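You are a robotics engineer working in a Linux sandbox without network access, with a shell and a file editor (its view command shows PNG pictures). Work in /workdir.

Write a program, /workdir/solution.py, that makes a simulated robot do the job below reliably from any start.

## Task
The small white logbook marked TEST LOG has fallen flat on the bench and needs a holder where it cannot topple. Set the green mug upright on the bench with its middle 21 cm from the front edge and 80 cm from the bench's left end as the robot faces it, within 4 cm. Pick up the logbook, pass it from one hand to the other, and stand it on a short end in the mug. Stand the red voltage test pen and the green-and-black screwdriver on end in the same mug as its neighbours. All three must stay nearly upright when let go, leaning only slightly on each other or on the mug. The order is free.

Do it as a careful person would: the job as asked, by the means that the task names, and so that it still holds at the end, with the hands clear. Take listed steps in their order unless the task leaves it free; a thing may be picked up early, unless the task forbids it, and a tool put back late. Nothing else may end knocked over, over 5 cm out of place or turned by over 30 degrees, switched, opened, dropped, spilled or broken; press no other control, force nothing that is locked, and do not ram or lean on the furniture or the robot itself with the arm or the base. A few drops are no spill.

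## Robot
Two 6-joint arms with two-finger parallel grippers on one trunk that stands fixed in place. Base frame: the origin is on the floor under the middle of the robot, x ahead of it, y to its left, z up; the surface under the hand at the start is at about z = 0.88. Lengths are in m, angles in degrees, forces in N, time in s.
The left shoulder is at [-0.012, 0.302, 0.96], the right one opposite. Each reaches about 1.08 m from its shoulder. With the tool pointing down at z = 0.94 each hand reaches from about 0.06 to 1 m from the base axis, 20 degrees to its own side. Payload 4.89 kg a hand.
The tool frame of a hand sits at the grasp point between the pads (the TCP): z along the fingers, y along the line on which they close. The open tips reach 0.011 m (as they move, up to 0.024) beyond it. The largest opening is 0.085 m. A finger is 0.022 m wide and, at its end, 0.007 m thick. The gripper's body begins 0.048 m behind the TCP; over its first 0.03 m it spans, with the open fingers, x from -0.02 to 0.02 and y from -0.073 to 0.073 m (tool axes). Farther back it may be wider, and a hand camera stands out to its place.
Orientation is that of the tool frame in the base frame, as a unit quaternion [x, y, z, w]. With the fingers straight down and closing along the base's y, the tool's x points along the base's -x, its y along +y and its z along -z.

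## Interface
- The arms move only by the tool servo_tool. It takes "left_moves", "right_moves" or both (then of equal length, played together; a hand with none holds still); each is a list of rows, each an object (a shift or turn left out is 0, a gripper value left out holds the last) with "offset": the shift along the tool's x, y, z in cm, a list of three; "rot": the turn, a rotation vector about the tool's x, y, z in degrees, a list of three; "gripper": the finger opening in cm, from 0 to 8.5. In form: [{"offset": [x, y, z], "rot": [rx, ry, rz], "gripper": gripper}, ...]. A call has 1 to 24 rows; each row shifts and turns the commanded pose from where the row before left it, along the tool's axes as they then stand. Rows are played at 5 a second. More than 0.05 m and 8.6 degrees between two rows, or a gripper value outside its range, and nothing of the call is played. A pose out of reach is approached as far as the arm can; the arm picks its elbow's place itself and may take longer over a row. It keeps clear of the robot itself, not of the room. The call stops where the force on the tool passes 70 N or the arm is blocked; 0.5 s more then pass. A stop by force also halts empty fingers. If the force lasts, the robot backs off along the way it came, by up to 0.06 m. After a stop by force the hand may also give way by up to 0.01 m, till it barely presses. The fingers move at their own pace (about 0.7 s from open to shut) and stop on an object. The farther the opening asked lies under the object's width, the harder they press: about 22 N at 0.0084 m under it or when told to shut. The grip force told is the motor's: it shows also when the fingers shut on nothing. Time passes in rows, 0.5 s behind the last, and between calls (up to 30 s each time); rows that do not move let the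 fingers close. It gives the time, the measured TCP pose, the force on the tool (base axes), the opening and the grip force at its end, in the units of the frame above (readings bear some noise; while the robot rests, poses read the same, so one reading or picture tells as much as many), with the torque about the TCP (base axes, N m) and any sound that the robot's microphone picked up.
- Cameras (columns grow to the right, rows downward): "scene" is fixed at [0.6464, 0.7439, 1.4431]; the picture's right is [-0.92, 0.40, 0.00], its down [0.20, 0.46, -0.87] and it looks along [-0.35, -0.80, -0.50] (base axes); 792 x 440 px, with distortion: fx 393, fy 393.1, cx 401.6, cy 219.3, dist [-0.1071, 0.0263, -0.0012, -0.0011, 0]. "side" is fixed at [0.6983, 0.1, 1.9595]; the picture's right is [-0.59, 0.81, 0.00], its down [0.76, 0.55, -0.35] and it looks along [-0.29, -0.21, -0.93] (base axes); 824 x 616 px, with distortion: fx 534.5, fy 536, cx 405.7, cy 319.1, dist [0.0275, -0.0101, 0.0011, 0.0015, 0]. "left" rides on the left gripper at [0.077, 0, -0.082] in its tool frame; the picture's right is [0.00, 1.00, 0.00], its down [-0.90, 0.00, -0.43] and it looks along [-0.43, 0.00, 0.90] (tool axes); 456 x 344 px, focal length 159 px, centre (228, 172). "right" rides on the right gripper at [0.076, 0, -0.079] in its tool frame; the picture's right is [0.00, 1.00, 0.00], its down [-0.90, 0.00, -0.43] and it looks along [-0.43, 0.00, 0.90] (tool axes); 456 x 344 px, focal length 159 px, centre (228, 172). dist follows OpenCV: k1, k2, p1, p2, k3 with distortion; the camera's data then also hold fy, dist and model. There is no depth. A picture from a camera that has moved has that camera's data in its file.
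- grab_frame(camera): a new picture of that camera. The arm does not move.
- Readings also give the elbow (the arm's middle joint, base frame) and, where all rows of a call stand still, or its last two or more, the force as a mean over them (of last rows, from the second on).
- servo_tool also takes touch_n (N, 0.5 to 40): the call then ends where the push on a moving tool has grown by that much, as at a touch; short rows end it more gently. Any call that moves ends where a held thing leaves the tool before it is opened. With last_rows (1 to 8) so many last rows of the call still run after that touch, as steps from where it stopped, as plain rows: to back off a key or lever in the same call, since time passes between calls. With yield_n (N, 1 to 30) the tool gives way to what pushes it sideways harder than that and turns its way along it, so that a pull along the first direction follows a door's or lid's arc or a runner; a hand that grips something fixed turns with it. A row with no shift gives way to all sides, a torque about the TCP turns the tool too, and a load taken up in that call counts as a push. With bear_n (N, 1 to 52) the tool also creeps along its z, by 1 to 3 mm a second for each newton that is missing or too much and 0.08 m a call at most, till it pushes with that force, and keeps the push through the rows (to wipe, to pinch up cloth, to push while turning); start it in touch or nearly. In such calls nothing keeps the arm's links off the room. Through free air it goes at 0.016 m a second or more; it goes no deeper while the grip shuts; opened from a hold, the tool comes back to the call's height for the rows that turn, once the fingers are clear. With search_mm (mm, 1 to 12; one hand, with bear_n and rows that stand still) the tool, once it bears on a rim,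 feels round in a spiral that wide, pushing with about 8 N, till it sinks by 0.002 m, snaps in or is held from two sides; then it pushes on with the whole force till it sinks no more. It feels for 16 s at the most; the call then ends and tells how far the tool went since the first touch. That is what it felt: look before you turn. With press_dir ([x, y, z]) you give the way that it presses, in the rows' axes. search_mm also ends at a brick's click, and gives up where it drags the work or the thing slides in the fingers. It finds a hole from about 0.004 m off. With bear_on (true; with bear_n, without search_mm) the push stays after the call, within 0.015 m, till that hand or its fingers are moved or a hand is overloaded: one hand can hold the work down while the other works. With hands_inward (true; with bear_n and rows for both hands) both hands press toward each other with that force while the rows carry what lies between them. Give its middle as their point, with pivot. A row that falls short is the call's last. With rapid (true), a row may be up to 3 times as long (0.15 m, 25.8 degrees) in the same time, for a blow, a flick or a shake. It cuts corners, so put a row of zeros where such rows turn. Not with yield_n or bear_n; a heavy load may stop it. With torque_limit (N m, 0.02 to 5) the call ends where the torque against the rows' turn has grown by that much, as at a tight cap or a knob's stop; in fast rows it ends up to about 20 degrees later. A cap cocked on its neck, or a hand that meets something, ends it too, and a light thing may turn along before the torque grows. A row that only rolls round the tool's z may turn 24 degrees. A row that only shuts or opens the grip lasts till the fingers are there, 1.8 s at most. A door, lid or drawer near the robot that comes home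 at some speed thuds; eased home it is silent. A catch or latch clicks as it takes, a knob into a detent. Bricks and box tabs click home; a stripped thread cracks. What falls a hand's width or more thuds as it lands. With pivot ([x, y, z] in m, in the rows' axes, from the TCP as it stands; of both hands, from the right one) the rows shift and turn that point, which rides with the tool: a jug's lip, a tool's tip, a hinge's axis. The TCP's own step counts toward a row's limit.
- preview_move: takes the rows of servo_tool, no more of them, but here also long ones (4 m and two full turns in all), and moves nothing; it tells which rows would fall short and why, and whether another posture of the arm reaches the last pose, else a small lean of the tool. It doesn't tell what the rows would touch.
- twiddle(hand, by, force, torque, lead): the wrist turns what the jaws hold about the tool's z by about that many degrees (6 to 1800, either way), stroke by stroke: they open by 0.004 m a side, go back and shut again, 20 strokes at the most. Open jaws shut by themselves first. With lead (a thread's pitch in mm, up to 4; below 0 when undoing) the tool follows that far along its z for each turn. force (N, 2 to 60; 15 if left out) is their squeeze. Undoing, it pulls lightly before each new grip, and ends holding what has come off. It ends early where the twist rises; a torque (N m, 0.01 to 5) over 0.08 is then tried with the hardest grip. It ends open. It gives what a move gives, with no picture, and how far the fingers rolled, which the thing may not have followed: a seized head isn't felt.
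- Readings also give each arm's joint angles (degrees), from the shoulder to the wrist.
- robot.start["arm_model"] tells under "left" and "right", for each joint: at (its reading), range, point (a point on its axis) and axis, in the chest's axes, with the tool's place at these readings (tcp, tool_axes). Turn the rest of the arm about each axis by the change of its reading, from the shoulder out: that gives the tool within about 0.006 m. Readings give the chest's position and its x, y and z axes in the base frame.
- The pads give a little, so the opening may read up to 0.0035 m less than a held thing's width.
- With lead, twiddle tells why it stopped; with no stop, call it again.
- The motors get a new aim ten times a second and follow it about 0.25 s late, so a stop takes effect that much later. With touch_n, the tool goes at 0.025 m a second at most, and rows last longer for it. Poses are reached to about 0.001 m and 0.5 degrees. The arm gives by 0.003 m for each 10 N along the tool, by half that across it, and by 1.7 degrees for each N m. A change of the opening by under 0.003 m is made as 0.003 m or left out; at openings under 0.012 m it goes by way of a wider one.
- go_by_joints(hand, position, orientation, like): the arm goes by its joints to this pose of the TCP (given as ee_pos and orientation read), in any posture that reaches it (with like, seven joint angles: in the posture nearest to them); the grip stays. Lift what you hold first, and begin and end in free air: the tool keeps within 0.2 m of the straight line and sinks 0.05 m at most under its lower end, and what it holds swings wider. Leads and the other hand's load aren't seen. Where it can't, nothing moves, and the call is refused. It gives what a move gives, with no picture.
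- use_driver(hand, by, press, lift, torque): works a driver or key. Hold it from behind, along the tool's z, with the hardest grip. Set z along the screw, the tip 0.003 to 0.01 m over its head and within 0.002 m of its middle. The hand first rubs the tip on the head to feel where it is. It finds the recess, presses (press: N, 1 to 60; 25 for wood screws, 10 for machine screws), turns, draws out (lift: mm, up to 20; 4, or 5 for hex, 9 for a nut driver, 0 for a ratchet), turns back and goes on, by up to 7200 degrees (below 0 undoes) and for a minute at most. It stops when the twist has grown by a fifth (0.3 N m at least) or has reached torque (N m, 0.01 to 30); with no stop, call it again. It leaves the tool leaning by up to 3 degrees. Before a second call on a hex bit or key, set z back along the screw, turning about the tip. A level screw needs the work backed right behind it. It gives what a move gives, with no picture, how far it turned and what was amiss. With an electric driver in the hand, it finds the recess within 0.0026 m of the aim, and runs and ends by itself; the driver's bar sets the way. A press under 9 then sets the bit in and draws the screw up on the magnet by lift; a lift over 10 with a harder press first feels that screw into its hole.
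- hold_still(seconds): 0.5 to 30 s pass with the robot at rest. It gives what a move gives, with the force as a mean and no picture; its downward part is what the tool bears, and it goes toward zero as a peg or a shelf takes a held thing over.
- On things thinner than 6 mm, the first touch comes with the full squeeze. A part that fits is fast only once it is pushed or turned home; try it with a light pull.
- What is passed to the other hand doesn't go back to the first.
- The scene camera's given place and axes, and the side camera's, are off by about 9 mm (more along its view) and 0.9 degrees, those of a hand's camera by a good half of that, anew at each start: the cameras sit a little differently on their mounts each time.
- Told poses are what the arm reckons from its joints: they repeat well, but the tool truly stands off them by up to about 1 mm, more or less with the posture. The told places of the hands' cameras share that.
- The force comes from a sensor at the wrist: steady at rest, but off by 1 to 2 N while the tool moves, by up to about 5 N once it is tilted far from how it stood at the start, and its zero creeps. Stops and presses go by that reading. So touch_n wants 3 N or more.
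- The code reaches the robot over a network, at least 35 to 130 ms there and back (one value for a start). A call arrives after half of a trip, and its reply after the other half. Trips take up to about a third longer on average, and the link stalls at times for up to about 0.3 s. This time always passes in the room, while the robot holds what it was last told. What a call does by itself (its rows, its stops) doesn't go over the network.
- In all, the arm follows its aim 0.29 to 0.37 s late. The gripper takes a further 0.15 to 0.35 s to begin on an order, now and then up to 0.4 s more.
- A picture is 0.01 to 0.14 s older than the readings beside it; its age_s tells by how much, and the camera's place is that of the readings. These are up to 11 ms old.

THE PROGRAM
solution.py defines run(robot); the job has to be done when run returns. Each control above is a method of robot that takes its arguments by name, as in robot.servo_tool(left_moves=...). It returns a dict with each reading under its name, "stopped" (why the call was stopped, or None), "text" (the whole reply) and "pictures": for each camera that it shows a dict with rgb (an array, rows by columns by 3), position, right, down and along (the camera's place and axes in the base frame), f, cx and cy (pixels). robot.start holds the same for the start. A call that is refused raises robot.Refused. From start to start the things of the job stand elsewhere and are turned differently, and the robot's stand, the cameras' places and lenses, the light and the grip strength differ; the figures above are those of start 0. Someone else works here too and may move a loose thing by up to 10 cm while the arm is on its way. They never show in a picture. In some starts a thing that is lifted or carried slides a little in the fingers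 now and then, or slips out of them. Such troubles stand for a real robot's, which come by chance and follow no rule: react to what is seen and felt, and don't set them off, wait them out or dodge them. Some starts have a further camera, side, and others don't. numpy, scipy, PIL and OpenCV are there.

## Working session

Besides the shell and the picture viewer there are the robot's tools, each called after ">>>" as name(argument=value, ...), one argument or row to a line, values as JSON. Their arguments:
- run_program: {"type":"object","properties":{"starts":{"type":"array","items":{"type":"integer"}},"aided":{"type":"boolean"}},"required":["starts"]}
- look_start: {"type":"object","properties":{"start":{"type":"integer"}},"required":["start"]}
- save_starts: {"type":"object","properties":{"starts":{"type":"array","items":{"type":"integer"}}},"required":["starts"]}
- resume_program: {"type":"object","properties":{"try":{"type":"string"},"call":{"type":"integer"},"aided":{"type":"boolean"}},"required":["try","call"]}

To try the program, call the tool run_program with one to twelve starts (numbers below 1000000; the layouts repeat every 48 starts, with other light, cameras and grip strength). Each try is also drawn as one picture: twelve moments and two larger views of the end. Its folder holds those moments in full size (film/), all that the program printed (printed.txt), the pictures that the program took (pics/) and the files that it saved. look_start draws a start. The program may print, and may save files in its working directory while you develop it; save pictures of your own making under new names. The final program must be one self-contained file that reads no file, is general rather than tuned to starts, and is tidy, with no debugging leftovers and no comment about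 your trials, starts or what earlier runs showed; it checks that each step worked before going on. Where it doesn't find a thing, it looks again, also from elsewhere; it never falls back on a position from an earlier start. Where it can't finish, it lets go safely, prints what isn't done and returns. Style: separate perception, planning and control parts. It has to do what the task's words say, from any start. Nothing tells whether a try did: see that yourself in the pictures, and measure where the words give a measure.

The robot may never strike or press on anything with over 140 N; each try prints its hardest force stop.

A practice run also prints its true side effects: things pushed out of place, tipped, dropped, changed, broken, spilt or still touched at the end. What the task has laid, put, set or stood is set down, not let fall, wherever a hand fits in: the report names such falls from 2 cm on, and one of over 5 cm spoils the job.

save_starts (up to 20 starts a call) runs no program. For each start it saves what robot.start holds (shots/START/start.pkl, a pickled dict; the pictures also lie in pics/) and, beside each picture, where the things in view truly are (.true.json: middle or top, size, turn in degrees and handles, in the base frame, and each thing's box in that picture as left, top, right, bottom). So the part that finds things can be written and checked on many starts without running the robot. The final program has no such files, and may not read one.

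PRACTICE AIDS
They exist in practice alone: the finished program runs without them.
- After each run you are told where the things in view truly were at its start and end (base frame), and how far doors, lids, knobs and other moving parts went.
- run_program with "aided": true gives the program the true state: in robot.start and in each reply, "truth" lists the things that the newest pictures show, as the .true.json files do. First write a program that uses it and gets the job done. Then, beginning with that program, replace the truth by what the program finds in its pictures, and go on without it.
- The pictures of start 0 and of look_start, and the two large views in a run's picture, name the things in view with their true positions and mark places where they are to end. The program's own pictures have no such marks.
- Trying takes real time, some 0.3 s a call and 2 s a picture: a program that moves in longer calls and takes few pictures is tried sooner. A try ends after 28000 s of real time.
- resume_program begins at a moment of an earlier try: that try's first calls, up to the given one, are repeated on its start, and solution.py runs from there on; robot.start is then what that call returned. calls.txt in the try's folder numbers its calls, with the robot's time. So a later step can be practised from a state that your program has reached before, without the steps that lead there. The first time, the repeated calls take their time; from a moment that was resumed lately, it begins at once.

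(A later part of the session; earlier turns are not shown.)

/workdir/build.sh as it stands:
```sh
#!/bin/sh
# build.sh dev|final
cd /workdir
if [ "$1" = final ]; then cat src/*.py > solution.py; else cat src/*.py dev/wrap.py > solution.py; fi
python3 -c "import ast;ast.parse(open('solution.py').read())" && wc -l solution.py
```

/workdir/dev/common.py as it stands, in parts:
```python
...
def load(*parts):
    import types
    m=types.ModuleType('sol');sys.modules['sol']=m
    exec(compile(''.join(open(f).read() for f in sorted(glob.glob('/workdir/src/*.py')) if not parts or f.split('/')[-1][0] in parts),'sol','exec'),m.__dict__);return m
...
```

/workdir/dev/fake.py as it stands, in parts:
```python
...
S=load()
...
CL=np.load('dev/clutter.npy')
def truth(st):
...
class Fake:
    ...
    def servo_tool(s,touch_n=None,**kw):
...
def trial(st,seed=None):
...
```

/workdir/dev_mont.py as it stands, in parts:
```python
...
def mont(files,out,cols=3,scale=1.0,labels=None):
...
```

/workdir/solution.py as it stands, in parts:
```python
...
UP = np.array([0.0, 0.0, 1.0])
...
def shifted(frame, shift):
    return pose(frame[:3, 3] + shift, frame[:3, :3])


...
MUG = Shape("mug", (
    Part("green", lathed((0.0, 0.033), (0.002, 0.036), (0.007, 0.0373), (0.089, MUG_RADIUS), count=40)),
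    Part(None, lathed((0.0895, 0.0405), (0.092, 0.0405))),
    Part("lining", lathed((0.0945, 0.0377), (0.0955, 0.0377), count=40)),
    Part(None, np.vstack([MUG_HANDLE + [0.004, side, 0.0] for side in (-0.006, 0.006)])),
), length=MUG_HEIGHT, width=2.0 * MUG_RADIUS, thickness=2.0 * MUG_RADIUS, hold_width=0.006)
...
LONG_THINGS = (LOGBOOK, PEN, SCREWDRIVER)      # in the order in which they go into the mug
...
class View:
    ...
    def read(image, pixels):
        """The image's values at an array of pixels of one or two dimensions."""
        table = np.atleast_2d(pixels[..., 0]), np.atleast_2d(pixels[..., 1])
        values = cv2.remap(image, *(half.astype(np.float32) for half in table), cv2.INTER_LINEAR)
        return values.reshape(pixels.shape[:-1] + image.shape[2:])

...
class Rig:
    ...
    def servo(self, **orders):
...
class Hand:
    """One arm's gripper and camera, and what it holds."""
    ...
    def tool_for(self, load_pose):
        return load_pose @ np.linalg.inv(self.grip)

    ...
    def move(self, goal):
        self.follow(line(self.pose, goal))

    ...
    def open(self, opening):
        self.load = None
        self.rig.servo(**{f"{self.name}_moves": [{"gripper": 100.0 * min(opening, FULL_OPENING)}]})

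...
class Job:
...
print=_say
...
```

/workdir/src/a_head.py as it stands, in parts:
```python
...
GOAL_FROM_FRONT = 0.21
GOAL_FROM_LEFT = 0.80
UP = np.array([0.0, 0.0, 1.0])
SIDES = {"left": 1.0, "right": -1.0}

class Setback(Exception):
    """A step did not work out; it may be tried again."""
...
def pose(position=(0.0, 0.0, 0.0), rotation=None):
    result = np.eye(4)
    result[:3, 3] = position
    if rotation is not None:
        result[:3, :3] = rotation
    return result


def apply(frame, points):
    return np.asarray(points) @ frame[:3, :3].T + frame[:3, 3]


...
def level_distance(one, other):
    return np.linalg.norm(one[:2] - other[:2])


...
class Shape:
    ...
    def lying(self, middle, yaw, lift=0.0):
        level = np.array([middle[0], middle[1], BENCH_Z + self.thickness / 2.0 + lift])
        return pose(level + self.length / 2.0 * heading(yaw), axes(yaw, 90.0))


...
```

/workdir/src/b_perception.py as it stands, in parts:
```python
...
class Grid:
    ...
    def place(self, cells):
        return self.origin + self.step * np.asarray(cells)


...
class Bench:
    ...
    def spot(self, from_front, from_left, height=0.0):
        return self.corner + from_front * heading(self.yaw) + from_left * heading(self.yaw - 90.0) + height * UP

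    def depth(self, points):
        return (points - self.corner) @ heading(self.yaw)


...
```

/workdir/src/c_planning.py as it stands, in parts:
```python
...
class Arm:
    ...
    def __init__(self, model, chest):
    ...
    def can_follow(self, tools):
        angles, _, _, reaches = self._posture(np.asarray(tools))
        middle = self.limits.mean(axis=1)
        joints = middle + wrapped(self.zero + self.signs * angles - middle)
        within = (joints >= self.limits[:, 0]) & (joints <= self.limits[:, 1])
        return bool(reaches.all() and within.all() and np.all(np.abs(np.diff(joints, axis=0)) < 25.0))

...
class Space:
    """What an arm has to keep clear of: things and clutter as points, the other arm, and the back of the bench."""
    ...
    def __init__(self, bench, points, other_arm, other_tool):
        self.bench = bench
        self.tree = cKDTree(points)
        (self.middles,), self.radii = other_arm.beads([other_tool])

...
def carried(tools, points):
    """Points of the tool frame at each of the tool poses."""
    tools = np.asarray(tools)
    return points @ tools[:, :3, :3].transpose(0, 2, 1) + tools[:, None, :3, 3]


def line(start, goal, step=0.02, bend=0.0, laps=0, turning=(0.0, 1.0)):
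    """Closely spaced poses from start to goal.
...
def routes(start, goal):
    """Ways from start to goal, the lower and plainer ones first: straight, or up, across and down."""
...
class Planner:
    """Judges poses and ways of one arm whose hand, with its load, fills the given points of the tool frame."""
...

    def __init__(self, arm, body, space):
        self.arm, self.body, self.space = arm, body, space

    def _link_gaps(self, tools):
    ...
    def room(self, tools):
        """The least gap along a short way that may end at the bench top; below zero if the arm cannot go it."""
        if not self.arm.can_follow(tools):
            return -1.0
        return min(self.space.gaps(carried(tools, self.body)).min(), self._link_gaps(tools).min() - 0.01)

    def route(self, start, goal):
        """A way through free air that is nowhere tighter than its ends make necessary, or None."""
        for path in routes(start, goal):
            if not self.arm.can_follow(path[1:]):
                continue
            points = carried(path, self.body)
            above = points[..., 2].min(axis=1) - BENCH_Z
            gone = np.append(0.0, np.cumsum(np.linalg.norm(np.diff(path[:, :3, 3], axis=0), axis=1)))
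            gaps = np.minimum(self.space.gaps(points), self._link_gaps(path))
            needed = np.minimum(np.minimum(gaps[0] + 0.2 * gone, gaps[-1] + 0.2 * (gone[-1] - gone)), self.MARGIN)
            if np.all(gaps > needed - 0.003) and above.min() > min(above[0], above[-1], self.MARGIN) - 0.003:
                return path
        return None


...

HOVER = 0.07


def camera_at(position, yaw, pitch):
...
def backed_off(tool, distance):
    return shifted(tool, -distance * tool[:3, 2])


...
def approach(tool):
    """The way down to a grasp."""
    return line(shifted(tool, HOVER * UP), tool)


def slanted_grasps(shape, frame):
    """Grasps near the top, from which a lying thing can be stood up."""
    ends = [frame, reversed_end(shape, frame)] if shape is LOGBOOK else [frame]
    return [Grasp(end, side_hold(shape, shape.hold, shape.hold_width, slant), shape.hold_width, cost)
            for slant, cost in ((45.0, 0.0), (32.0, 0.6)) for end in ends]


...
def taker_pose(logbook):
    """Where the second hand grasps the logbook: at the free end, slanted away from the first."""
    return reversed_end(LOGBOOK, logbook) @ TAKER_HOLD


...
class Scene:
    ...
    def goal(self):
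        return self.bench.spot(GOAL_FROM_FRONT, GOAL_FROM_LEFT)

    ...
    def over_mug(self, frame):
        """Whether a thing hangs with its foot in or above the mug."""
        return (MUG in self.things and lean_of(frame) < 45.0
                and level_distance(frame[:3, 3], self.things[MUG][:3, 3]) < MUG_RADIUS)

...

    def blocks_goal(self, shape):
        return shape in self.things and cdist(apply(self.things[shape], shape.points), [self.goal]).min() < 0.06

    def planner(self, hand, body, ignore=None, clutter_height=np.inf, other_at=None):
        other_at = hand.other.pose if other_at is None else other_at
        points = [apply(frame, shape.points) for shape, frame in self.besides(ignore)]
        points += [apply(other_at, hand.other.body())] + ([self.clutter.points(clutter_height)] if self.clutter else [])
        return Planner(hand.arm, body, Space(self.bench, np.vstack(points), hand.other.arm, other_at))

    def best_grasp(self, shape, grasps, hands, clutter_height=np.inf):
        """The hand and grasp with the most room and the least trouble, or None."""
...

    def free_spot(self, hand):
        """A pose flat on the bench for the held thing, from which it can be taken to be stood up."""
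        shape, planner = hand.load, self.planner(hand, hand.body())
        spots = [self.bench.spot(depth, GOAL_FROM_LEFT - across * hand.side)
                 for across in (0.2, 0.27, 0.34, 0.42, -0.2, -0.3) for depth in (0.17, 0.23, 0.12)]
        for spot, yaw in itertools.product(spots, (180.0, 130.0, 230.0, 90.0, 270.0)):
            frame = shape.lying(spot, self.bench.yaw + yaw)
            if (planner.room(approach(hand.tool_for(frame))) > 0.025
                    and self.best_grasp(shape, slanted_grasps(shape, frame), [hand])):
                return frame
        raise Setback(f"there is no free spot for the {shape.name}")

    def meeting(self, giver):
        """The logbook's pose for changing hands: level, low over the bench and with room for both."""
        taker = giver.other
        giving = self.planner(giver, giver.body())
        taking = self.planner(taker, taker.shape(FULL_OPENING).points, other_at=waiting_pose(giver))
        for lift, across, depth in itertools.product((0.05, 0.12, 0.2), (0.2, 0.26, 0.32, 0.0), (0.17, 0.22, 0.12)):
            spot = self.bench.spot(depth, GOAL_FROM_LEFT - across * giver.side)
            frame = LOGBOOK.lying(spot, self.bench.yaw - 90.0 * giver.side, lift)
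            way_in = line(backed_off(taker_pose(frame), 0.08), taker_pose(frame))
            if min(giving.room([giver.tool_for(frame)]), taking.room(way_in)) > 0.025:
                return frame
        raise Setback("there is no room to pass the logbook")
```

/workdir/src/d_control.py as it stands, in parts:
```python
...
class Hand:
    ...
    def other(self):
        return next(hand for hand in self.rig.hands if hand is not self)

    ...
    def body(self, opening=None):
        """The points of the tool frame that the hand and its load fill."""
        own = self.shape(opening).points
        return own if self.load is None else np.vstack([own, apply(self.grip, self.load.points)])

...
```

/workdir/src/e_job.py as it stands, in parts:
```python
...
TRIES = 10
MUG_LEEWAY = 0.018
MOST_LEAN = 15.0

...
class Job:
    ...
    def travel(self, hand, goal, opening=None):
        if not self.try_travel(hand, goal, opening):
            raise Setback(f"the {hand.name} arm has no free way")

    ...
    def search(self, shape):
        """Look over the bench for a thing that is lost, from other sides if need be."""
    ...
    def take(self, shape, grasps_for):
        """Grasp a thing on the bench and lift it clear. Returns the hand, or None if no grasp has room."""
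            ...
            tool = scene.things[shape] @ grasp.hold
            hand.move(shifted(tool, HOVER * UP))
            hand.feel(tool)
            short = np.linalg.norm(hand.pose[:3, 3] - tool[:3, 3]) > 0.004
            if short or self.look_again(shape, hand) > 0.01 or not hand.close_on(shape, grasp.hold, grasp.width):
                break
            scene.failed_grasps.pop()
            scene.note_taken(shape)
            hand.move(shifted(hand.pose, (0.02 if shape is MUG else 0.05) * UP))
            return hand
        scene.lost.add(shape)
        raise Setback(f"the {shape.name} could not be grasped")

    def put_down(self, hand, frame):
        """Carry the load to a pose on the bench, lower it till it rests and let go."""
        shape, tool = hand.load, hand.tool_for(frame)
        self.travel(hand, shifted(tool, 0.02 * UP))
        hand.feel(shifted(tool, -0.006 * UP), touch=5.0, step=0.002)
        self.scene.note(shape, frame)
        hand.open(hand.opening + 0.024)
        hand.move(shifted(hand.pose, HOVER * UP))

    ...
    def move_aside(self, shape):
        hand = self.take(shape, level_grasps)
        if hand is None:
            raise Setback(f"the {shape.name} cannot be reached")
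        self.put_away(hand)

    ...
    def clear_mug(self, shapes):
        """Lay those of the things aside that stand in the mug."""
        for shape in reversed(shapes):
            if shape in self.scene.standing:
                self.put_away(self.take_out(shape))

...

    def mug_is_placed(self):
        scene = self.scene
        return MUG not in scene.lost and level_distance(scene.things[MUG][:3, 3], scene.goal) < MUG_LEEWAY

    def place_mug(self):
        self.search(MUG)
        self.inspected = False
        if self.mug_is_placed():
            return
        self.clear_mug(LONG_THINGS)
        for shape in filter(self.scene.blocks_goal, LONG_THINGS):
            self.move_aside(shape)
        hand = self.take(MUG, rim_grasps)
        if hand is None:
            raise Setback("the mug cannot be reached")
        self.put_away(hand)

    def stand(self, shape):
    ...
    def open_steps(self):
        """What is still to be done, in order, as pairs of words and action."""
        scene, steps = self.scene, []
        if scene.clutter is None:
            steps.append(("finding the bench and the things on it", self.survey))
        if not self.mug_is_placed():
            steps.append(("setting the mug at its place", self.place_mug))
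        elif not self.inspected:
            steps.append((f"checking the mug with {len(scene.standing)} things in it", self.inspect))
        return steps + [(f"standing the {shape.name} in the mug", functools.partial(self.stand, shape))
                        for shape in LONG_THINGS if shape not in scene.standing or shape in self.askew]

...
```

```bash
cd /workdir; python3 - <<'EOF'
def sub(f,a,b):
    s=open(f).read();assert s.count(a)==1,(f,a,s.count(a));open(f,'w').write(s.replace(a,b))
c='src/c_planning.py'
sub(c,'''"""The logbook's pose for changing hands: level, low over the bench and with room for both."""''','''"""The logbook's pose for changing hands: level, low over a free part of the bench and with room for both."""''')
sub(c,'''            way_in = line(backed_off(taker_pose(frame), 0.08), taker_pose(frame))
            if min(giving.room([giver.tool_for(frame)]), taking.room(way_in)) > 0.025:''','''            tool, way_in = giver.tool_for(frame), line(backed_off(taker_pose(frame), 0.08), taker_pose(frame))
            if min(giving.room(line(tool, shifted(tool, -0.045 * UP))), taking.room(way_in)) > 0.025:''')
EOF
cat > dev/hookD.py <<'EOF'


# ---- dev hook: slips over / in the mug, and of the mug
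import os as _os
_feel,_pd,_init=Hand.feel,Job.put_down,Job.__init__
_done=set();_H=[0]
def _i(self,robot):
    _init(self,robot);_done.clear();self.hands[0].rig.job=self
    _H[0]=0.035 if robot.start['left_ee_pos'][0]*1e4%2<1 else 0.1;print('slip height',_H[0])
def _slip(h):
    h.rig.robot.servo_tool(**{h.name+'_moves':[{'gripper':min(8.5,100*h.opening+0.6)},{'offset':[0,0,0]}]})
    h.rig.servo(**{h.name+'_moves':[{'gripper':0.0}]});print('after slip width',h.opening)
def _f(self,goal,**k):
    if self.load in LONG_THINGS and self.load not in _done and self.rig.job.scene.over_mug(self.load_pose) and (goal@self.grip)[2,3]-0.887<_H[0]-0.002:
        _done.add(self.load);_feel(self,shifted(goal,(0.887+_H[0]-(goal@self.grip)[2,3])*UP),**k);_slip(self)
    return _feel(self,goal,**k)
def _p(self,hand,frame):
    if hand.load is MUG and MUG not in _done:
        _done.add(MUG);hand.move(shifted(hand.pose,0.04*UP));_slip(hand)
    return _pd(self,hand,frame)
Hand.feel,Job.put_down,Job.__init__=_f,_p,_i
EOF
./build.sh dev; cat dev/hookD.py >> solution.py; python3 -c "
import pickle
print([(s,int(pickle.load(open(f'shots/{s}/start.pkl','rb'))['left_ee_pos'][0]*1e4%2<1)) for s in range(25,34)])"; timeout 300 python3 dev/fake.py 0 40 | grep -E "Setback|Not done|Error"
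```

```text
1820 solution.py
[(25, 0), (26, 0), (27, 1), (28, 0), (29, 1), (30, 0), (31, 0), (32, 1), (33, 1)]
```

>>> run_program(
  starts=[25,26,27,29],
  aided=true,
)

```text
start 25: the program ran to its end; ended at 709 s after 325 calls; force stops 0; side effects: shop mug tipped; shop mug was dropped, not set down; mug was let fall 6 cm into its place; picture: runs/013_start25/film.png
truly, at the start (base frame, m): mug middle [0.443, -0.363, 0.927], turned -166.0 degrees; repair bench top top [0.73, -0.05, 0.88], turned -90.0 degrees; fire test logbook middle [0.511, 0.286, 0.886], turned -26.0 degrees; voltage test pen middle [0.611, 0.376, 0.888], turned 173.0 degrees; cross screwdriver middle [0.527, -0.116, 0.895], turned -3.0 degrees; cable lug middle [0.7, -0.164, 0.886], turned 99.0 degrees; cable lug middle [0.745, -0.152, 0.886], turned 92.0 degrees; sleeved wire splice middle [0.725, -0.37, 0.883], turned 85.0 degrees; crimping lever middle [0.933, -0.174, 1.143], turned to -0.0 degrees (shut 0.0, open 75.0); cable lug middle [0.79, -0.14, 0.886], turned 85.0 degrees; sleeved wire splice middle [0.77, -0.38, 0.883], turned 94.0 degrees; cartridge fuse middle [0.743, 0.0, 0.89], turned 98.0 degrees; cartridge fuse middle [0.733, 0.1, 0.89], turned 78.0 degrees
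truly, at the end (base frame, m): mug middle [0.421, -0.258, 0.911], turned 175.0 degrees; repair bench top top [0.73, -0.05, 0.88], turned -90.0 degrees; fire test logbook middle [0.511, 0.286, 0.886], turned -26.0 degrees; voltage test pen middle [0.611, 0.376, 0.888], turned 173.0 degrees; cross screwdriver middle [0.527, -0.116, 0.895], turned -3.0 degrees; penlight cell middle [0.5, 0.61, 0.886], turned 170.0 degrees; remote battery bay spring contact middle [0.516, 0.68, 0.908], slid to -0.0 (shut 0.0, open 0.008); guest room remote middle [0.54, 0.68, 0.892], turned -90.0 degrees; amber bulb middle [0.73, -0.53, 0.938], turned 90.0 degrees; guest room smoke alarm test key middle [0.685, 0.55, 0.911], slid to -0.0 (shut 0.0, open 0.003); voltage test pen switch middle [0.66, 0.37, 0.899], turned to -20.0 degrees (shut -20.0, open 20.0); guest room remote power key middle [0.608, 0.68, 0.899], slid to -0.0 (shut 0.0, open 0.003); dead battery tub middle [0.647, -0.665, 0.918], turned 90.0 degrees; daylight bulb middle [0.73, -0.61, 0.938], turned 90.0 degrees; smoke alarm battery bay spring contact middle [0.732, 0.525, 0.921], slid to -0.0 (shut 0.0, open 0.006)
truly, parts that move: crimping lever turns from 0 (shut) to 75 (open) degrees: -0 at the start, -0 to -0 on the way, -0 at the end; remote battery bay spring contact slides from 0 (shut) to 8 (open) mm: -0 at the start, -0 to -0 on the way, -0 at the end; guest room smoke alarm test key slides from 0 (shut) to 3 (open) mm: -0 at the start, -0 to -0 on the way, -0 at the end; guest room remote power key slides from 0 (shut) to 3 (open) mm: -0 at the start, -0 to -0 on the way, -0 at the end; smoke alarm battery bay spring contact slides from 0 (shut) to 6 (open) mm: -0 at the start, -0 to -0 on the way, -0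 at the end; voltage test pen switch turns from -20 (shut) to 20 (open) degrees: -20 at the start, -20 to -20 on the way, -20 at the end; counting scale sample key slides from 0 (shut) to 3 (open) mm: -0 at the start, -0 to -0 on the way, -0 at the end; counting scale zero key slides from 0 (shut) to 3 (open) mm: -0 at the start, -0 to -0 on the way, -0 at the end
slip height 0.1
Setback: the mug has slipped out of the fingers.
Setback: the mug was not found.
Setback: the mug was not found.
Setback: the mug was not found.
Setback: the mug was not found.
Setback: the mug was not found.
Setback: the mug was not found.
Setback: the mug was not found.
Setback: the mug was not found.
Setback: the mug is no longer where it was.
Not done: setting the mug at its place.
Not done: standing the logbook in the mug.
Not done: standing the test pen in the mug.
Not done: standing the screwdriver in the mug.
calls 325 time 709.2

start 26: the program ran to its end; ended at 684 s after 321 calls; force stops 0; side effects: shop mug tipped; shop mug was dropped, not set down; mug was let fall 6 cm into its place; picture: runs/013_start26/film.png
truly, at the start (base frame, m): mug middle [0.478, -0.484, 0.927], turned 56.0 degrees; repair bench top top [0.68, -0.1, 0.88], turned -90.0 degrees; fire test logbook middle [0.422, 0.314, 0.886], turned -37.0 degrees; voltage test pen middle [0.584, 0.357, 0.888], turned -51.0 degrees; cross screwdriver middle [0.354, -0.047, 0.895], turned -101.0 degrees; cartridge fuse middle [0.64, 0.108, 0.89], turned 78.0 degrees; cartridge fuse middle [0.65, 0.008, 0.89], turned 98.0 degrees; fuse tester switch middle [0.725, 0.003, 0.915], turned to -20.0 degrees (shut -20.0, open 20.0)
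truly, at the end (base frame, m): mug middle [0.543, -0.61, 0.911], turned -3.0 degrees; repair bench top top [0.68, -0.1, 0.88], turned -90.0 degrees; fire test logbook middle [0.422, 0.314, 0.886], turned -37.0 degrees; voltage test pen middle [0.584, 0.357, 0.888], turned -51.0 degrees; cross screwdriver middle [0.354, -0.047, 0.895], turned -101.0 degrees; penlight cell middle [0.45, 0.56, 0.886], turned 170.0 degrees; remote battery bay spring contact middle [0.466, 0.63, 0.908], slid to -0.0 (shut 0.0, open 0.008); guest room remote middle [0.49, 0.63, 0.892], turned -90.0 degrees; guest room smoke alarm test key middle [0.635, 0.5, 0.911], slid to -0.0 (shut 0.0, open 0.003); guest room remote power key middle [0.558, 0.63, 0.899], slid to -0.0 (shut 0.0, open 0.003); amber bulb middle [0.68, -0.58, 0.938], turned 90.0 degrees; smoke alarm battery bay spring contact middle [0.682, 0.475, 0.921], slid to -0.0 (shut 0.0, open 0.006); remote tester switch middle [0.522, 0.725, 0.919], turned to -20.0 degrees (shut -20.0, open 20.0); guest room smoke alarm middle [0.67, 0.5, 0.899], turned -90.0 degrees; daylight bulb middle [0.68, -0.66, 0.938], turned 90.0 degrees; sponge middle [0.41, 0.745, 0.896]
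truly, parts that move: fuse tester switch turns from -20 (shut) to 20 (open) degrees: -20 at the start, -20 to -20 on the way, -20 at the end; guest room remote power key slides from 0 (shut) to 3 (open) mm: -0 at the start, -0 to -0 on the way, -0 at the end; guest room smoke alarm test key slides from 0 (shut) to 3 (open) mm: -0 at the start, -0 to -0 on the way, -0 at the end; remote battery bay spring contact slides from 0 (shut) to 8 (open) mm: -0 at the start, -0 to -0 on the way, -0 at the end; remote tester switch turns from -20 (shut) to 20 (open) degrees: -20 at the start, -20 to -20 on the way, -20 at the end; smoke alarm battery bay spring contact slides from 0 (shut) to 6 (open) mm: -0 at the start, -0 to -0 on the way, -0 at the end; guest room hair dryer reset key slides from 0 (shut) to 3 (open) mm: -0 at the start, -0 to -0 on the way, -0 at the end; fuse tester clips spring contact slides from 0 (shut) to 7 (open) mm: -0 at the start, -0 to -0 on the way, -0 at the end
slip height 0.1
Setback: the mug has slipped out of the fingers.
Setback: the mug was not found.
Setback: the mug was not found.
Setback: the mug was not found.
Setback: the mug was not found.
Setback: the mug was not found.
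Setback: the mug was not found.
Setback: the mug was not found.
Setback: the mug was not found.
Setback: the mug was not found.
Not done: setting the mug at its place.
Not done: standing the logbook in the mug.
Not done: standing the test pen in the mug.
Not done: standing the screwdriver in the mug.
calls 321 time 684.3

start 27: the program ran to its end; ended at 658 s after 300 calls; force stops 0; side effects: shop mug tipped; shop mug was dropped, not set down; mug was let fall 7 cm into its place; picture: runs/013_start27/film.png
truly, at the start (base frame, m): mug middle [0.557, -0.358, 0.927], turned 31.0 degrees; repair bench top top [0.78, -0.05, 0.88], turned -90.0 degrees; fire test logbook middle [0.551, 0.324, 0.886], turned -102.0 degrees; voltage test pen middle [0.579, 0.204, 0.888], turned 161.0 degrees; cross screwdriver middle [0.524, -0.149, 0.895], turned 159.0 degrees; voltage test pen switch middle [0.626, 0.187, 0.899], turned to -20.0 degrees (shut -20.0, open 20.0)
truly, at the end (base frame, m): mug middle [0.615, -0.438, 0.911], turned 28.0 degrees; repair bench top top [0.78, -0.05, 0.88], turned -90.0 degrees; fire test logbook middle [0.551, 0.324, 0.886], turned -102.0 degrees; voltage test pen middle [0.579, 0.204, 0.888], turned 161.0 degrees; cross screwdriver middle [0.524, -0.149, 0.895], turned 159.0 degrees; penlight cell middle [0.55, 0.61, 0.886], turned 170.0 degrees; remote battery bay spring contact middle [0.566, 0.68, 0.908], slid to -0.0 (shut 0.0, open 0.008); guest room remote middle [0.59, 0.68, 0.892], turned -90.0 degrees
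truly, parts that move: voltage test pen switch turns from -20 (shut) to 20 (open) degrees: -20 at the start, -20 to -20 on the way, -20 at the end; remote battery bay spring contact slides from 0 (shut) to 8 (open) mm: -0 at the start, -0 to -0 on the way, -0 at the end; guest room remote power key slides from 0 (shut) to 3 (open) mm: -0 at the start, -0 to -0 on the way, -0 at the end; guest room smoke alarm test key slides from 0 (shut) to 3 (open) mm: -0 at the start, -0 to -0 on the way, -0 at the end; remote tester switch turns from -20 (shut) to 20 (open) degrees: -20 at the start, -20 to -20 on the way, -20 at the end; smoke alarm battery bay spring contact slides from 0 (shut) to 6 (open) mm: -0 at the start, -0 to -0 on the way, -0 at the end; guest room hair dryer reset key slides from 0 (shut) to 3 (open) mm: -0 at the start, -0 to -0 on the way, -0 at the end; fuse tester switch turns from -20 (shut) to 20 (open) degrees: -20 at the start, -20 to -20 on the way, -20 at the end
slip height 0.035
Setback: the mug has slipped out of the fingers.
Setback: the mug was not found.
Setback: the mug is no longer where it was.
Setback: the mug was not found.
Setback: the mug is no longer where it was.
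Setback: the mug is no longer where it was.
Setback: the mug is no longer where it was.
Setback: the mug was not found.
Setback: the mug is no longer where it was.
Setback: the mug was not found.
Not done: setting the mug at its place.
Not done: standing the logbook in the mug.
Not done: standing the test pen in the mug.
Not done: standing the screwdriver in the mug.
calls 300 time 657.9

start 29: the program ran to its end; ended at 690 s after 321 calls; force stops 0; side effects: shop mug tipped; shop mug was dropped, not set down; mug was let fall 7 cm into its place; picture: runs/013_start29/film.png
truly, at the start (base frame, m): mug middle [0.553, -0.123, 0.927], turned 175.0 degrees; repair bench top top [0.73, -0.05, 0.88], turned -90.0 degrees; fire test logbook middle [0.499, 0.351, 0.886], turned 2.0 degrees; voltage test pen middle [0.666, 0.286, 0.888], turned 126.0 degrees; cross screwdriver middle [0.429, -0.138, 0.895], turned 102.0 degrees; cable lug middle [0.7, -0.164, 0.886], turned 99.0 degrees; voltage test pen switch middle [0.695, 0.246, 0.899], turned to -20.0 degrees (shut -20.0, open 20.0); cable lug middle [0.745, -0.152, 0.886], turned 92.0 degrees
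truly, at the end (base frame, m): mug middle [0.558, -0.015, 0.911], turned 167.0 degrees; repair bench top top [0.73, -0.05, 0.88], turned -90.0 degrees; fire test logbook middle [0.499, 0.351, 0.886], turned 2.0 degrees; voltage test pen middle [0.666, 0.286, 0.888], turned 126.0 degrees; cross screwdriver middle [0.429, -0.138, 0.895], turned 102.0 degrees; penlight cell middle [0.5, 0.61, 0.886], turned 170.0 degrees; remote battery bay spring contact middle [0.516, 0.68, 0.908], slid to -0.0 (shut 0.0, open 0.008); guest room remote middle [0.54, 0.68, 0.892], turned -90.0 degrees; guest room smoke alarm test key middle [0.685, 0.55, 0.911], slid to -0.0 (shut 0.0, open 0.003); amber bulb middle [0.73, -0.53, 0.938], turned 90.0 degrees; guest room remote power key middle [0.608, 0.68, 0.899], slid to -0.0 (shut 0.0, open 0.003); dead battery tub middle [0.647, -0.665, 0.918], turned 90.0 degrees; daylight bulb middle [0.73, -0.61, 0.938], turned 90.0 degrees; smoke alarm battery bay spring contact middle [0.732, 0.525, 0.921], slid to -0.0 (shut 0.0, open 0.006)
truly, parts that move: voltage test pen switch turns from -20 (shut) to 20 (open) degrees: -20 at the start, -20 to -20 on the way, -20 at the end; remote battery bay spring contact slides from 0 (shut) to 8 (open) mm: -0 at the start, -0 to -0 on the way, -0 at the end; guest room smoke alarm test key slides from 0 (shut) to 3 (open) mm: -0 at the start, -0 to -0 on the way, -0 at the end; smoke alarm battery bay spring contact slides from 0 (shut) to 6 (open) mm: -0 at the start, -0 to -0 on the way, -0 at the end; remote tester switch turns from -20 (shut) to 20 (open) degrees: -20 at the start, -20 to -20 on the way, -20 at the end; guest room remote power key slides from 0 (shut) to 3 (open) mm: -0 at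 the start, -0 to -0 on the way, -0 at the end; counting scale sample key slides from 0 (shut) to 3 (open) mm: -0 at the start, -0 to -0 on the way, -0 at the end; guest room hair dryer reset key slides from 0 (shut) to 3 (open) mm: -0 at the start, -0 to -0 on the way, -0 at the end
slip height 0.035
Setback: the mug has slipped out of the fingers.
Setback: the mug was not found.
Setback: the mug was not found.
Setback: the mug was not found.
Setback: the mug was not found.
Setback: the mug was not found.
Setback: the mug was not found.
Setback: the mug was not found.
Setback: the mug was not found.
Setback: the mug was not found.
Not done: setting the mug at its place.
Not done: standing the logbook in the mug.
Not done: standing the test pen in the mug.
Not done: standing the screwdriver in the mug.
calls 321 time 690.1
```

```bash
cd /workdir; cat > dev/t3.py <<'EOF'
import sys;A=sys.argv[1:];sys.argv=['x']
from fake import *
class Stop(BaseException):pass
fo=S.Hand.follow;out=[]
def follow(self,path,opening=None):
    if self.load is S.MUG and len(path)>5:
        P=np.array([p@self.grip for p in path]);out.append(f"{st}:h{(P[:,2,3].max()-.88)*100:.0f}/d{B.depth(P[:,:3,3]).min()*100:.0f}");raise Stop
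    fo(self,path,opening)
S.Hand.follow=follow
for st in range(40):
    B,_=truth(st)
    try: trial(st,int(A[0]) if A else None)
    except Stop: pass
print(*out)
EOF
timeout 300 python3 dev/t3.py; cat > dev/t4.py <<'EOF'
import sys;sys.argv=['x']
from fake import *
ims=[]
for st in range(0,40):
    b,th=truth(st);im=np.full((110,320,3),255,'u1')
    def dots(P,c):
        for p in P: 
            u,v=int((b.corner[1]-p[1]-.1)*200),int(105-(p[0]-b.corner[0])*200)
            if 0<=u<320 and 0<=v<110: im[v,u]=c
    dots(CL[CL[:,2]<.02]+b.corner,(150,150,150))
    for s,f in th.items(): dots(S.apply(f,s.points),{'mug':(0,160,0),'logbook':(200,100,0),'test pen':(0,0,255),'screwdriver':(0,0,0)}[s.name])
    cv2.circle(im,(140,63),8,(0,200,0));cv2.line(im,(0,105),(319,105),(0,0,0));ims.append(im)
mont(ims,'v/a.png',4)
EOF
python3 dev/t4.py
```

```text
16 calls 118 rows 1109 cpu 2.3 mug:l90 log:l45 tes:l0 tes:l32 scr:r45
0:h2/d8 1:h2/d12 2:h7/d17 3:h2/d13 4:h2/d21 5:h7/d21 6:h2/d21 7:h2/d13 8:h2/d4 9:h2/d18 10:h2/d8 11:h2/d21 12:h2/d16 13:h2/d3 14:h2/d5 15:h2/d20 17:h2/d21 18:h2/d1 19:h2/d21 20:h2/d8 21:h7/d21 22:h7/d21 23:h2/d8 24:h7/d13 25:h7/d11 26:h2/d17 27:h7/d14 28:h2/d20 29:h2/d21 30:h2/d21 31:h2/d6 32:h2/d1 33:h2/d8 34:h7/d16 35:h2/d21 36:h2/d18 37:h7/d17 38:h7/d9 39:h2/d13
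```

View /workdir/v/a.png

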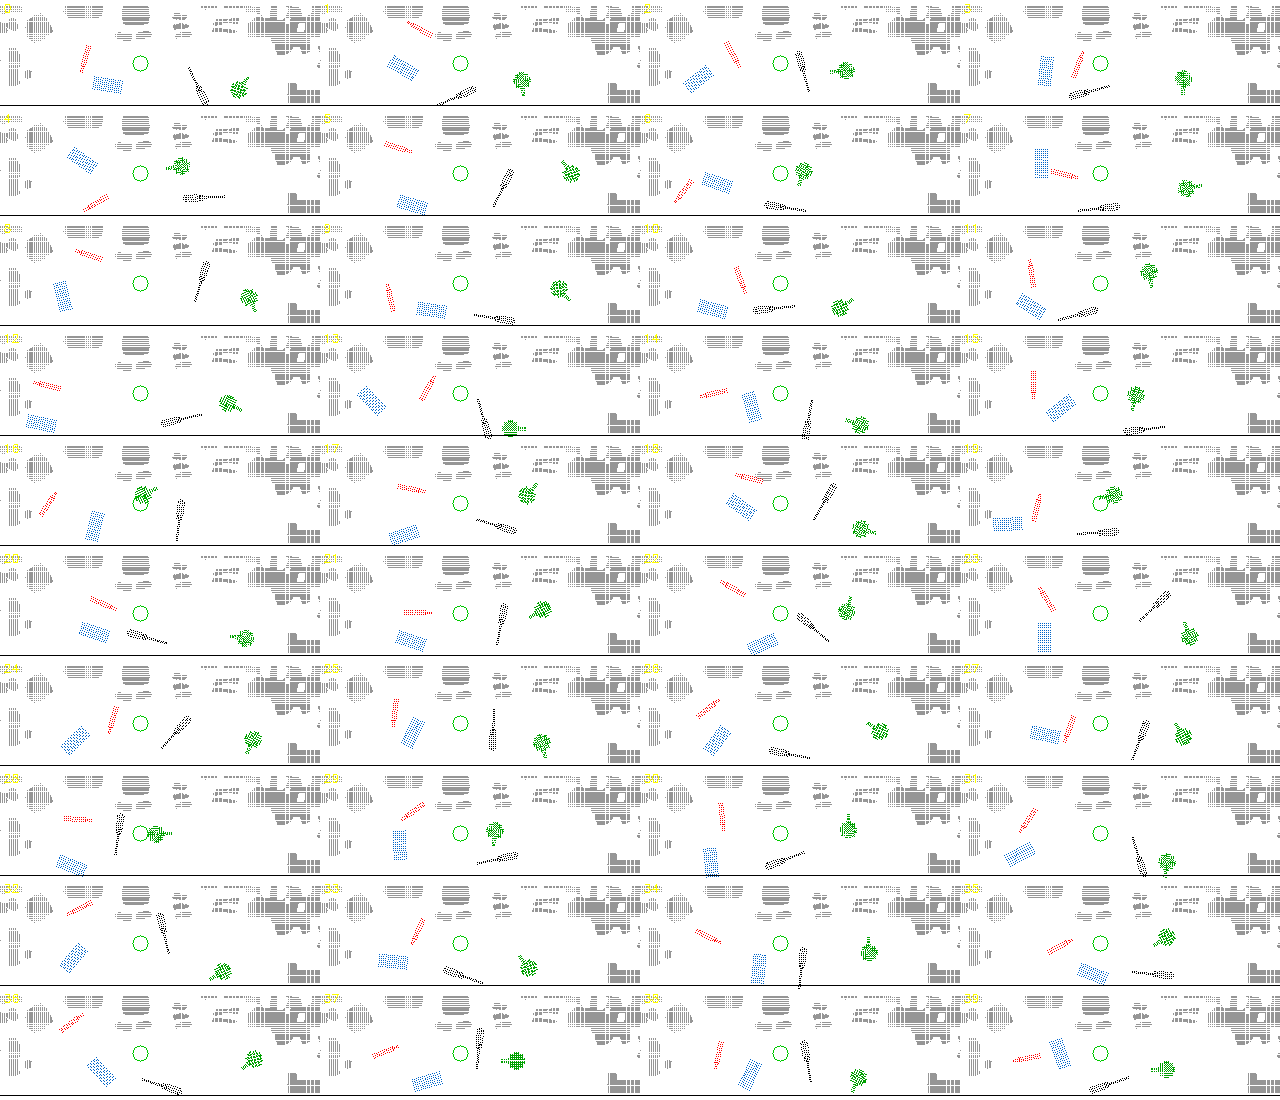

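```bash
cd /workdir; python3 - <<'EOF'
def sub(f,a,b):
    s=open(f).read();assert s.count(a)==1,(f,a,s.count(a));open(f,'w').write(s.replace(a,b))
a='src/a_head.py';c='src/c_planning.py';e='src/e_job.py'
sub(c,'''    def blocks_goal(self, shape):
        return shape in self.things and cdist(apply(self.things[shape], shape.points), [self.goal]).min() < 0.06
''','''    def mug_is_placed(self):
        return MUG not in self.lost and level_distance(self.things[MUG][:3, 3], self.goal) < MUG_LEEWAY

    def gap_to_lane(self, shape, frame):
        """How far a thing at a pose is from the mug's straight way to its place."""
        start = self.things[MUG]
        lane = carried(line(start, pose(self.goal, start[:3, :3])), MUG.points).reshape(-1, 3)
        return cKDTree(lane).query(apply(frame, shape.points))[0].min()
''')
sub(c,'''        return Planner(hand.arm, body, Space(self.bench, np.vstack(points), hand.other.arm, other_at))''','''        space = Space(self.bench, np.vstack(points), hand.other.arm, other_at)
        return Planner(hand.arm, body, space, loaded=hand.load is not None)''')
sub(c,'''    def __init__(self, arm, body, space):
        self.arm, self.body, self.space = arm, body, space
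''','''    def __init__(self, arm, body, space, loaded):
        self.arm, self.body, self.space, self.loaded = arm, body, space, loaded

    def _keeps_from_edge(self, path):
        depths = self.space.bench.depth(path[:, :3, 3])
        return depths.min() > min(depths[0], depths[-1], 0.12) - 0.003
''')
sub(c,'''        """A way through free air that is nowhere tighter than its ends make necessary, or None."""
        for path in routes(start, goal):
            if not self.arm.can_follow(path[1:]):
                continue''','''        """A way through free air that is nowhere tighter than its ends make necessary, or None.

        A load is kept over the bench.
        """
        for path in routes(start, goal):
            if not self.arm.can_follow(path[1:]) or (self.loaded and not self._keeps_from_edge(path)):
                continue''')
s=open(c).read();i=s.index('    def free_spot(');j=s.index('    def meeting(')
s=s[:i]+'''    def free_spot(self, hand):
        """A pose flat on the bench for the held thing, out of the mug's way, from which it can be stood up."""
        shape, planner = hand.load, self.planner(hand, hand.body())
        yaws, depths = (180.0, 130.0, 230.0, 90.0, 270.0), (0.17, 0.23, 0.13, 0.09)
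        for across, depth, yaw in itertools.product((0.2, 0.27, 0.34, 0.42, 0.5, 0.1, -0.1, -0.2, -0.3), depths, yaws):
            frame = shape.lying(self.bench.spot(depth, GOAL_FROM_LEFT - across * hand.side), self.bench.yaw + yaw)
            if (self.bench.depth(apply(frame, shape.points)).min() > 0.05
                    and planner.room(approach(hand.tool_for(frame))) > 0.025
                    and (MUG not in self.things or self.gap_to_lane(shape, frame) > 0.035)
                    and self.best_grasp(shape, slanted_grasps(shape, frame), [hand])):
                return frame
        raise Setback(f"there is no free spot for the {shape.name}")

'''+s[j:]
open(c,'w').write(s)
sub(c,'''HOVER = 0.07
''','''HOVER = 0.07
MUG_LIFT = 0.01      # the mug is carried this low, so that it lands upright should it slip
''')
sub(a,'''GOAL_FROM_LEFT = 0.80
''','''GOAL_FROM_LEFT = 0.80
MUG_LEEWAY = 0.018
''')
sub(e,'MUG_LEEWAY = 0.018\n','')
sub(e,'''    def mug_is_placed(self):
        scene = self.scene
        return MUG not in scene.lost and level_distance(scene.things[MUG][:3, 3], scene.goal) < MUG_LEEWAY

    def place_mug(self):
        self.search(MUG)
        self.inspected = False
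        if self.mug_is_placed():
            return
        self.clear_mug(LONG_THINGS)
        for shape in filter(self.scene.blocks_goal, LONG_THINGS):
            self.move_aside(shape)
        hand = self.take(MUG, rim_grasps)
''','''    def place_mug(self):
        scene = self.scene
        self.search(MUG)
        self.inspected = False
        if scene.mug_is_placed():
            return
        self.clear_mug(LONG_THINGS)
        for shape in LONG_THINGS:
            self.search(shape)
            if scene.gap_to_lane(shape, scene.things[shape]) < 0.015:
                self.move_aside(shape)
        hand = self.take(MUG, rim_grasps)
''')
sub(e,"if not self.mug_is_placed():","if not scene.mug_is_placed():")
sub(e,"(0.02 if shape is MUG else 0.05) * UP","(MUG_LIFT if shape is MUG else 0.05) * UP")
sub(e,"self.travel(hand, shifted(tool, 0.02 * UP))","self.travel(hand, shifted(tool, (MUG_LIFT if shape is MUG else 0.02) * UP))")
EOF
timeout 300 python3 dev/t3.py; (timeout 550 python3 dev/fake.py 0 40 > v/f1.txt 2>&1 & timeout 550 python3 dev/fake.py 0 40 1 > v/f2.txt 2>&1; wait); wc -l v/f[12].txt;  cat v/f[12].txt | grep -E "Setback|Not done|Error" | cut -c1-250; grep -c "0 mug" v/f[12].txt
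```

```text
16 calls 118 rows 1104 cpu 2.2 mug:l90 log:l45 tes:l0 tes:l32 scr:r45
0:h1/d8 1:h1/d12 2:h1/d17 3:h1/d13 4:h1/d21 5:h1/d21 6:h1/d21 7:h1/d13 8:h1/d14 9:h1/d18 10:h1/d8 11:h1/d21 12:h1/d16 13:h1/d3 14:h1/d5 15:h1/d20 17:h1/d21 18:h1/d8 19:h1/d21 20:h1/d8 21:h1/d21 22:h1/d21 23:h1/d9 24:h1/d13 25:h1/d11 26:h1/d17 27:h1/d14 28:h1/d20 29:h1/d21 30:h1/d21 31:h1/d6 32:h1/d7 33:h1/d8 34:h1/d16 35:h1/d21 36:h1/d18 37:h1/d17 38:h1/d9 39:h1/d13
  40 v/f1.txt
  40 v/f2.txt
  80 total
11 calls 247 rows 2433 cpu 55.0 mug:r90 log:l45 tes:r45 Setback: the right arm has no free way. Setback: the right arm has no free way. Setback: the right arm has no free way. Setback: the right arm has no free way. tes:r45 Setback: the right arm has
v/f1.txt:21
v/f2.txt:24
```

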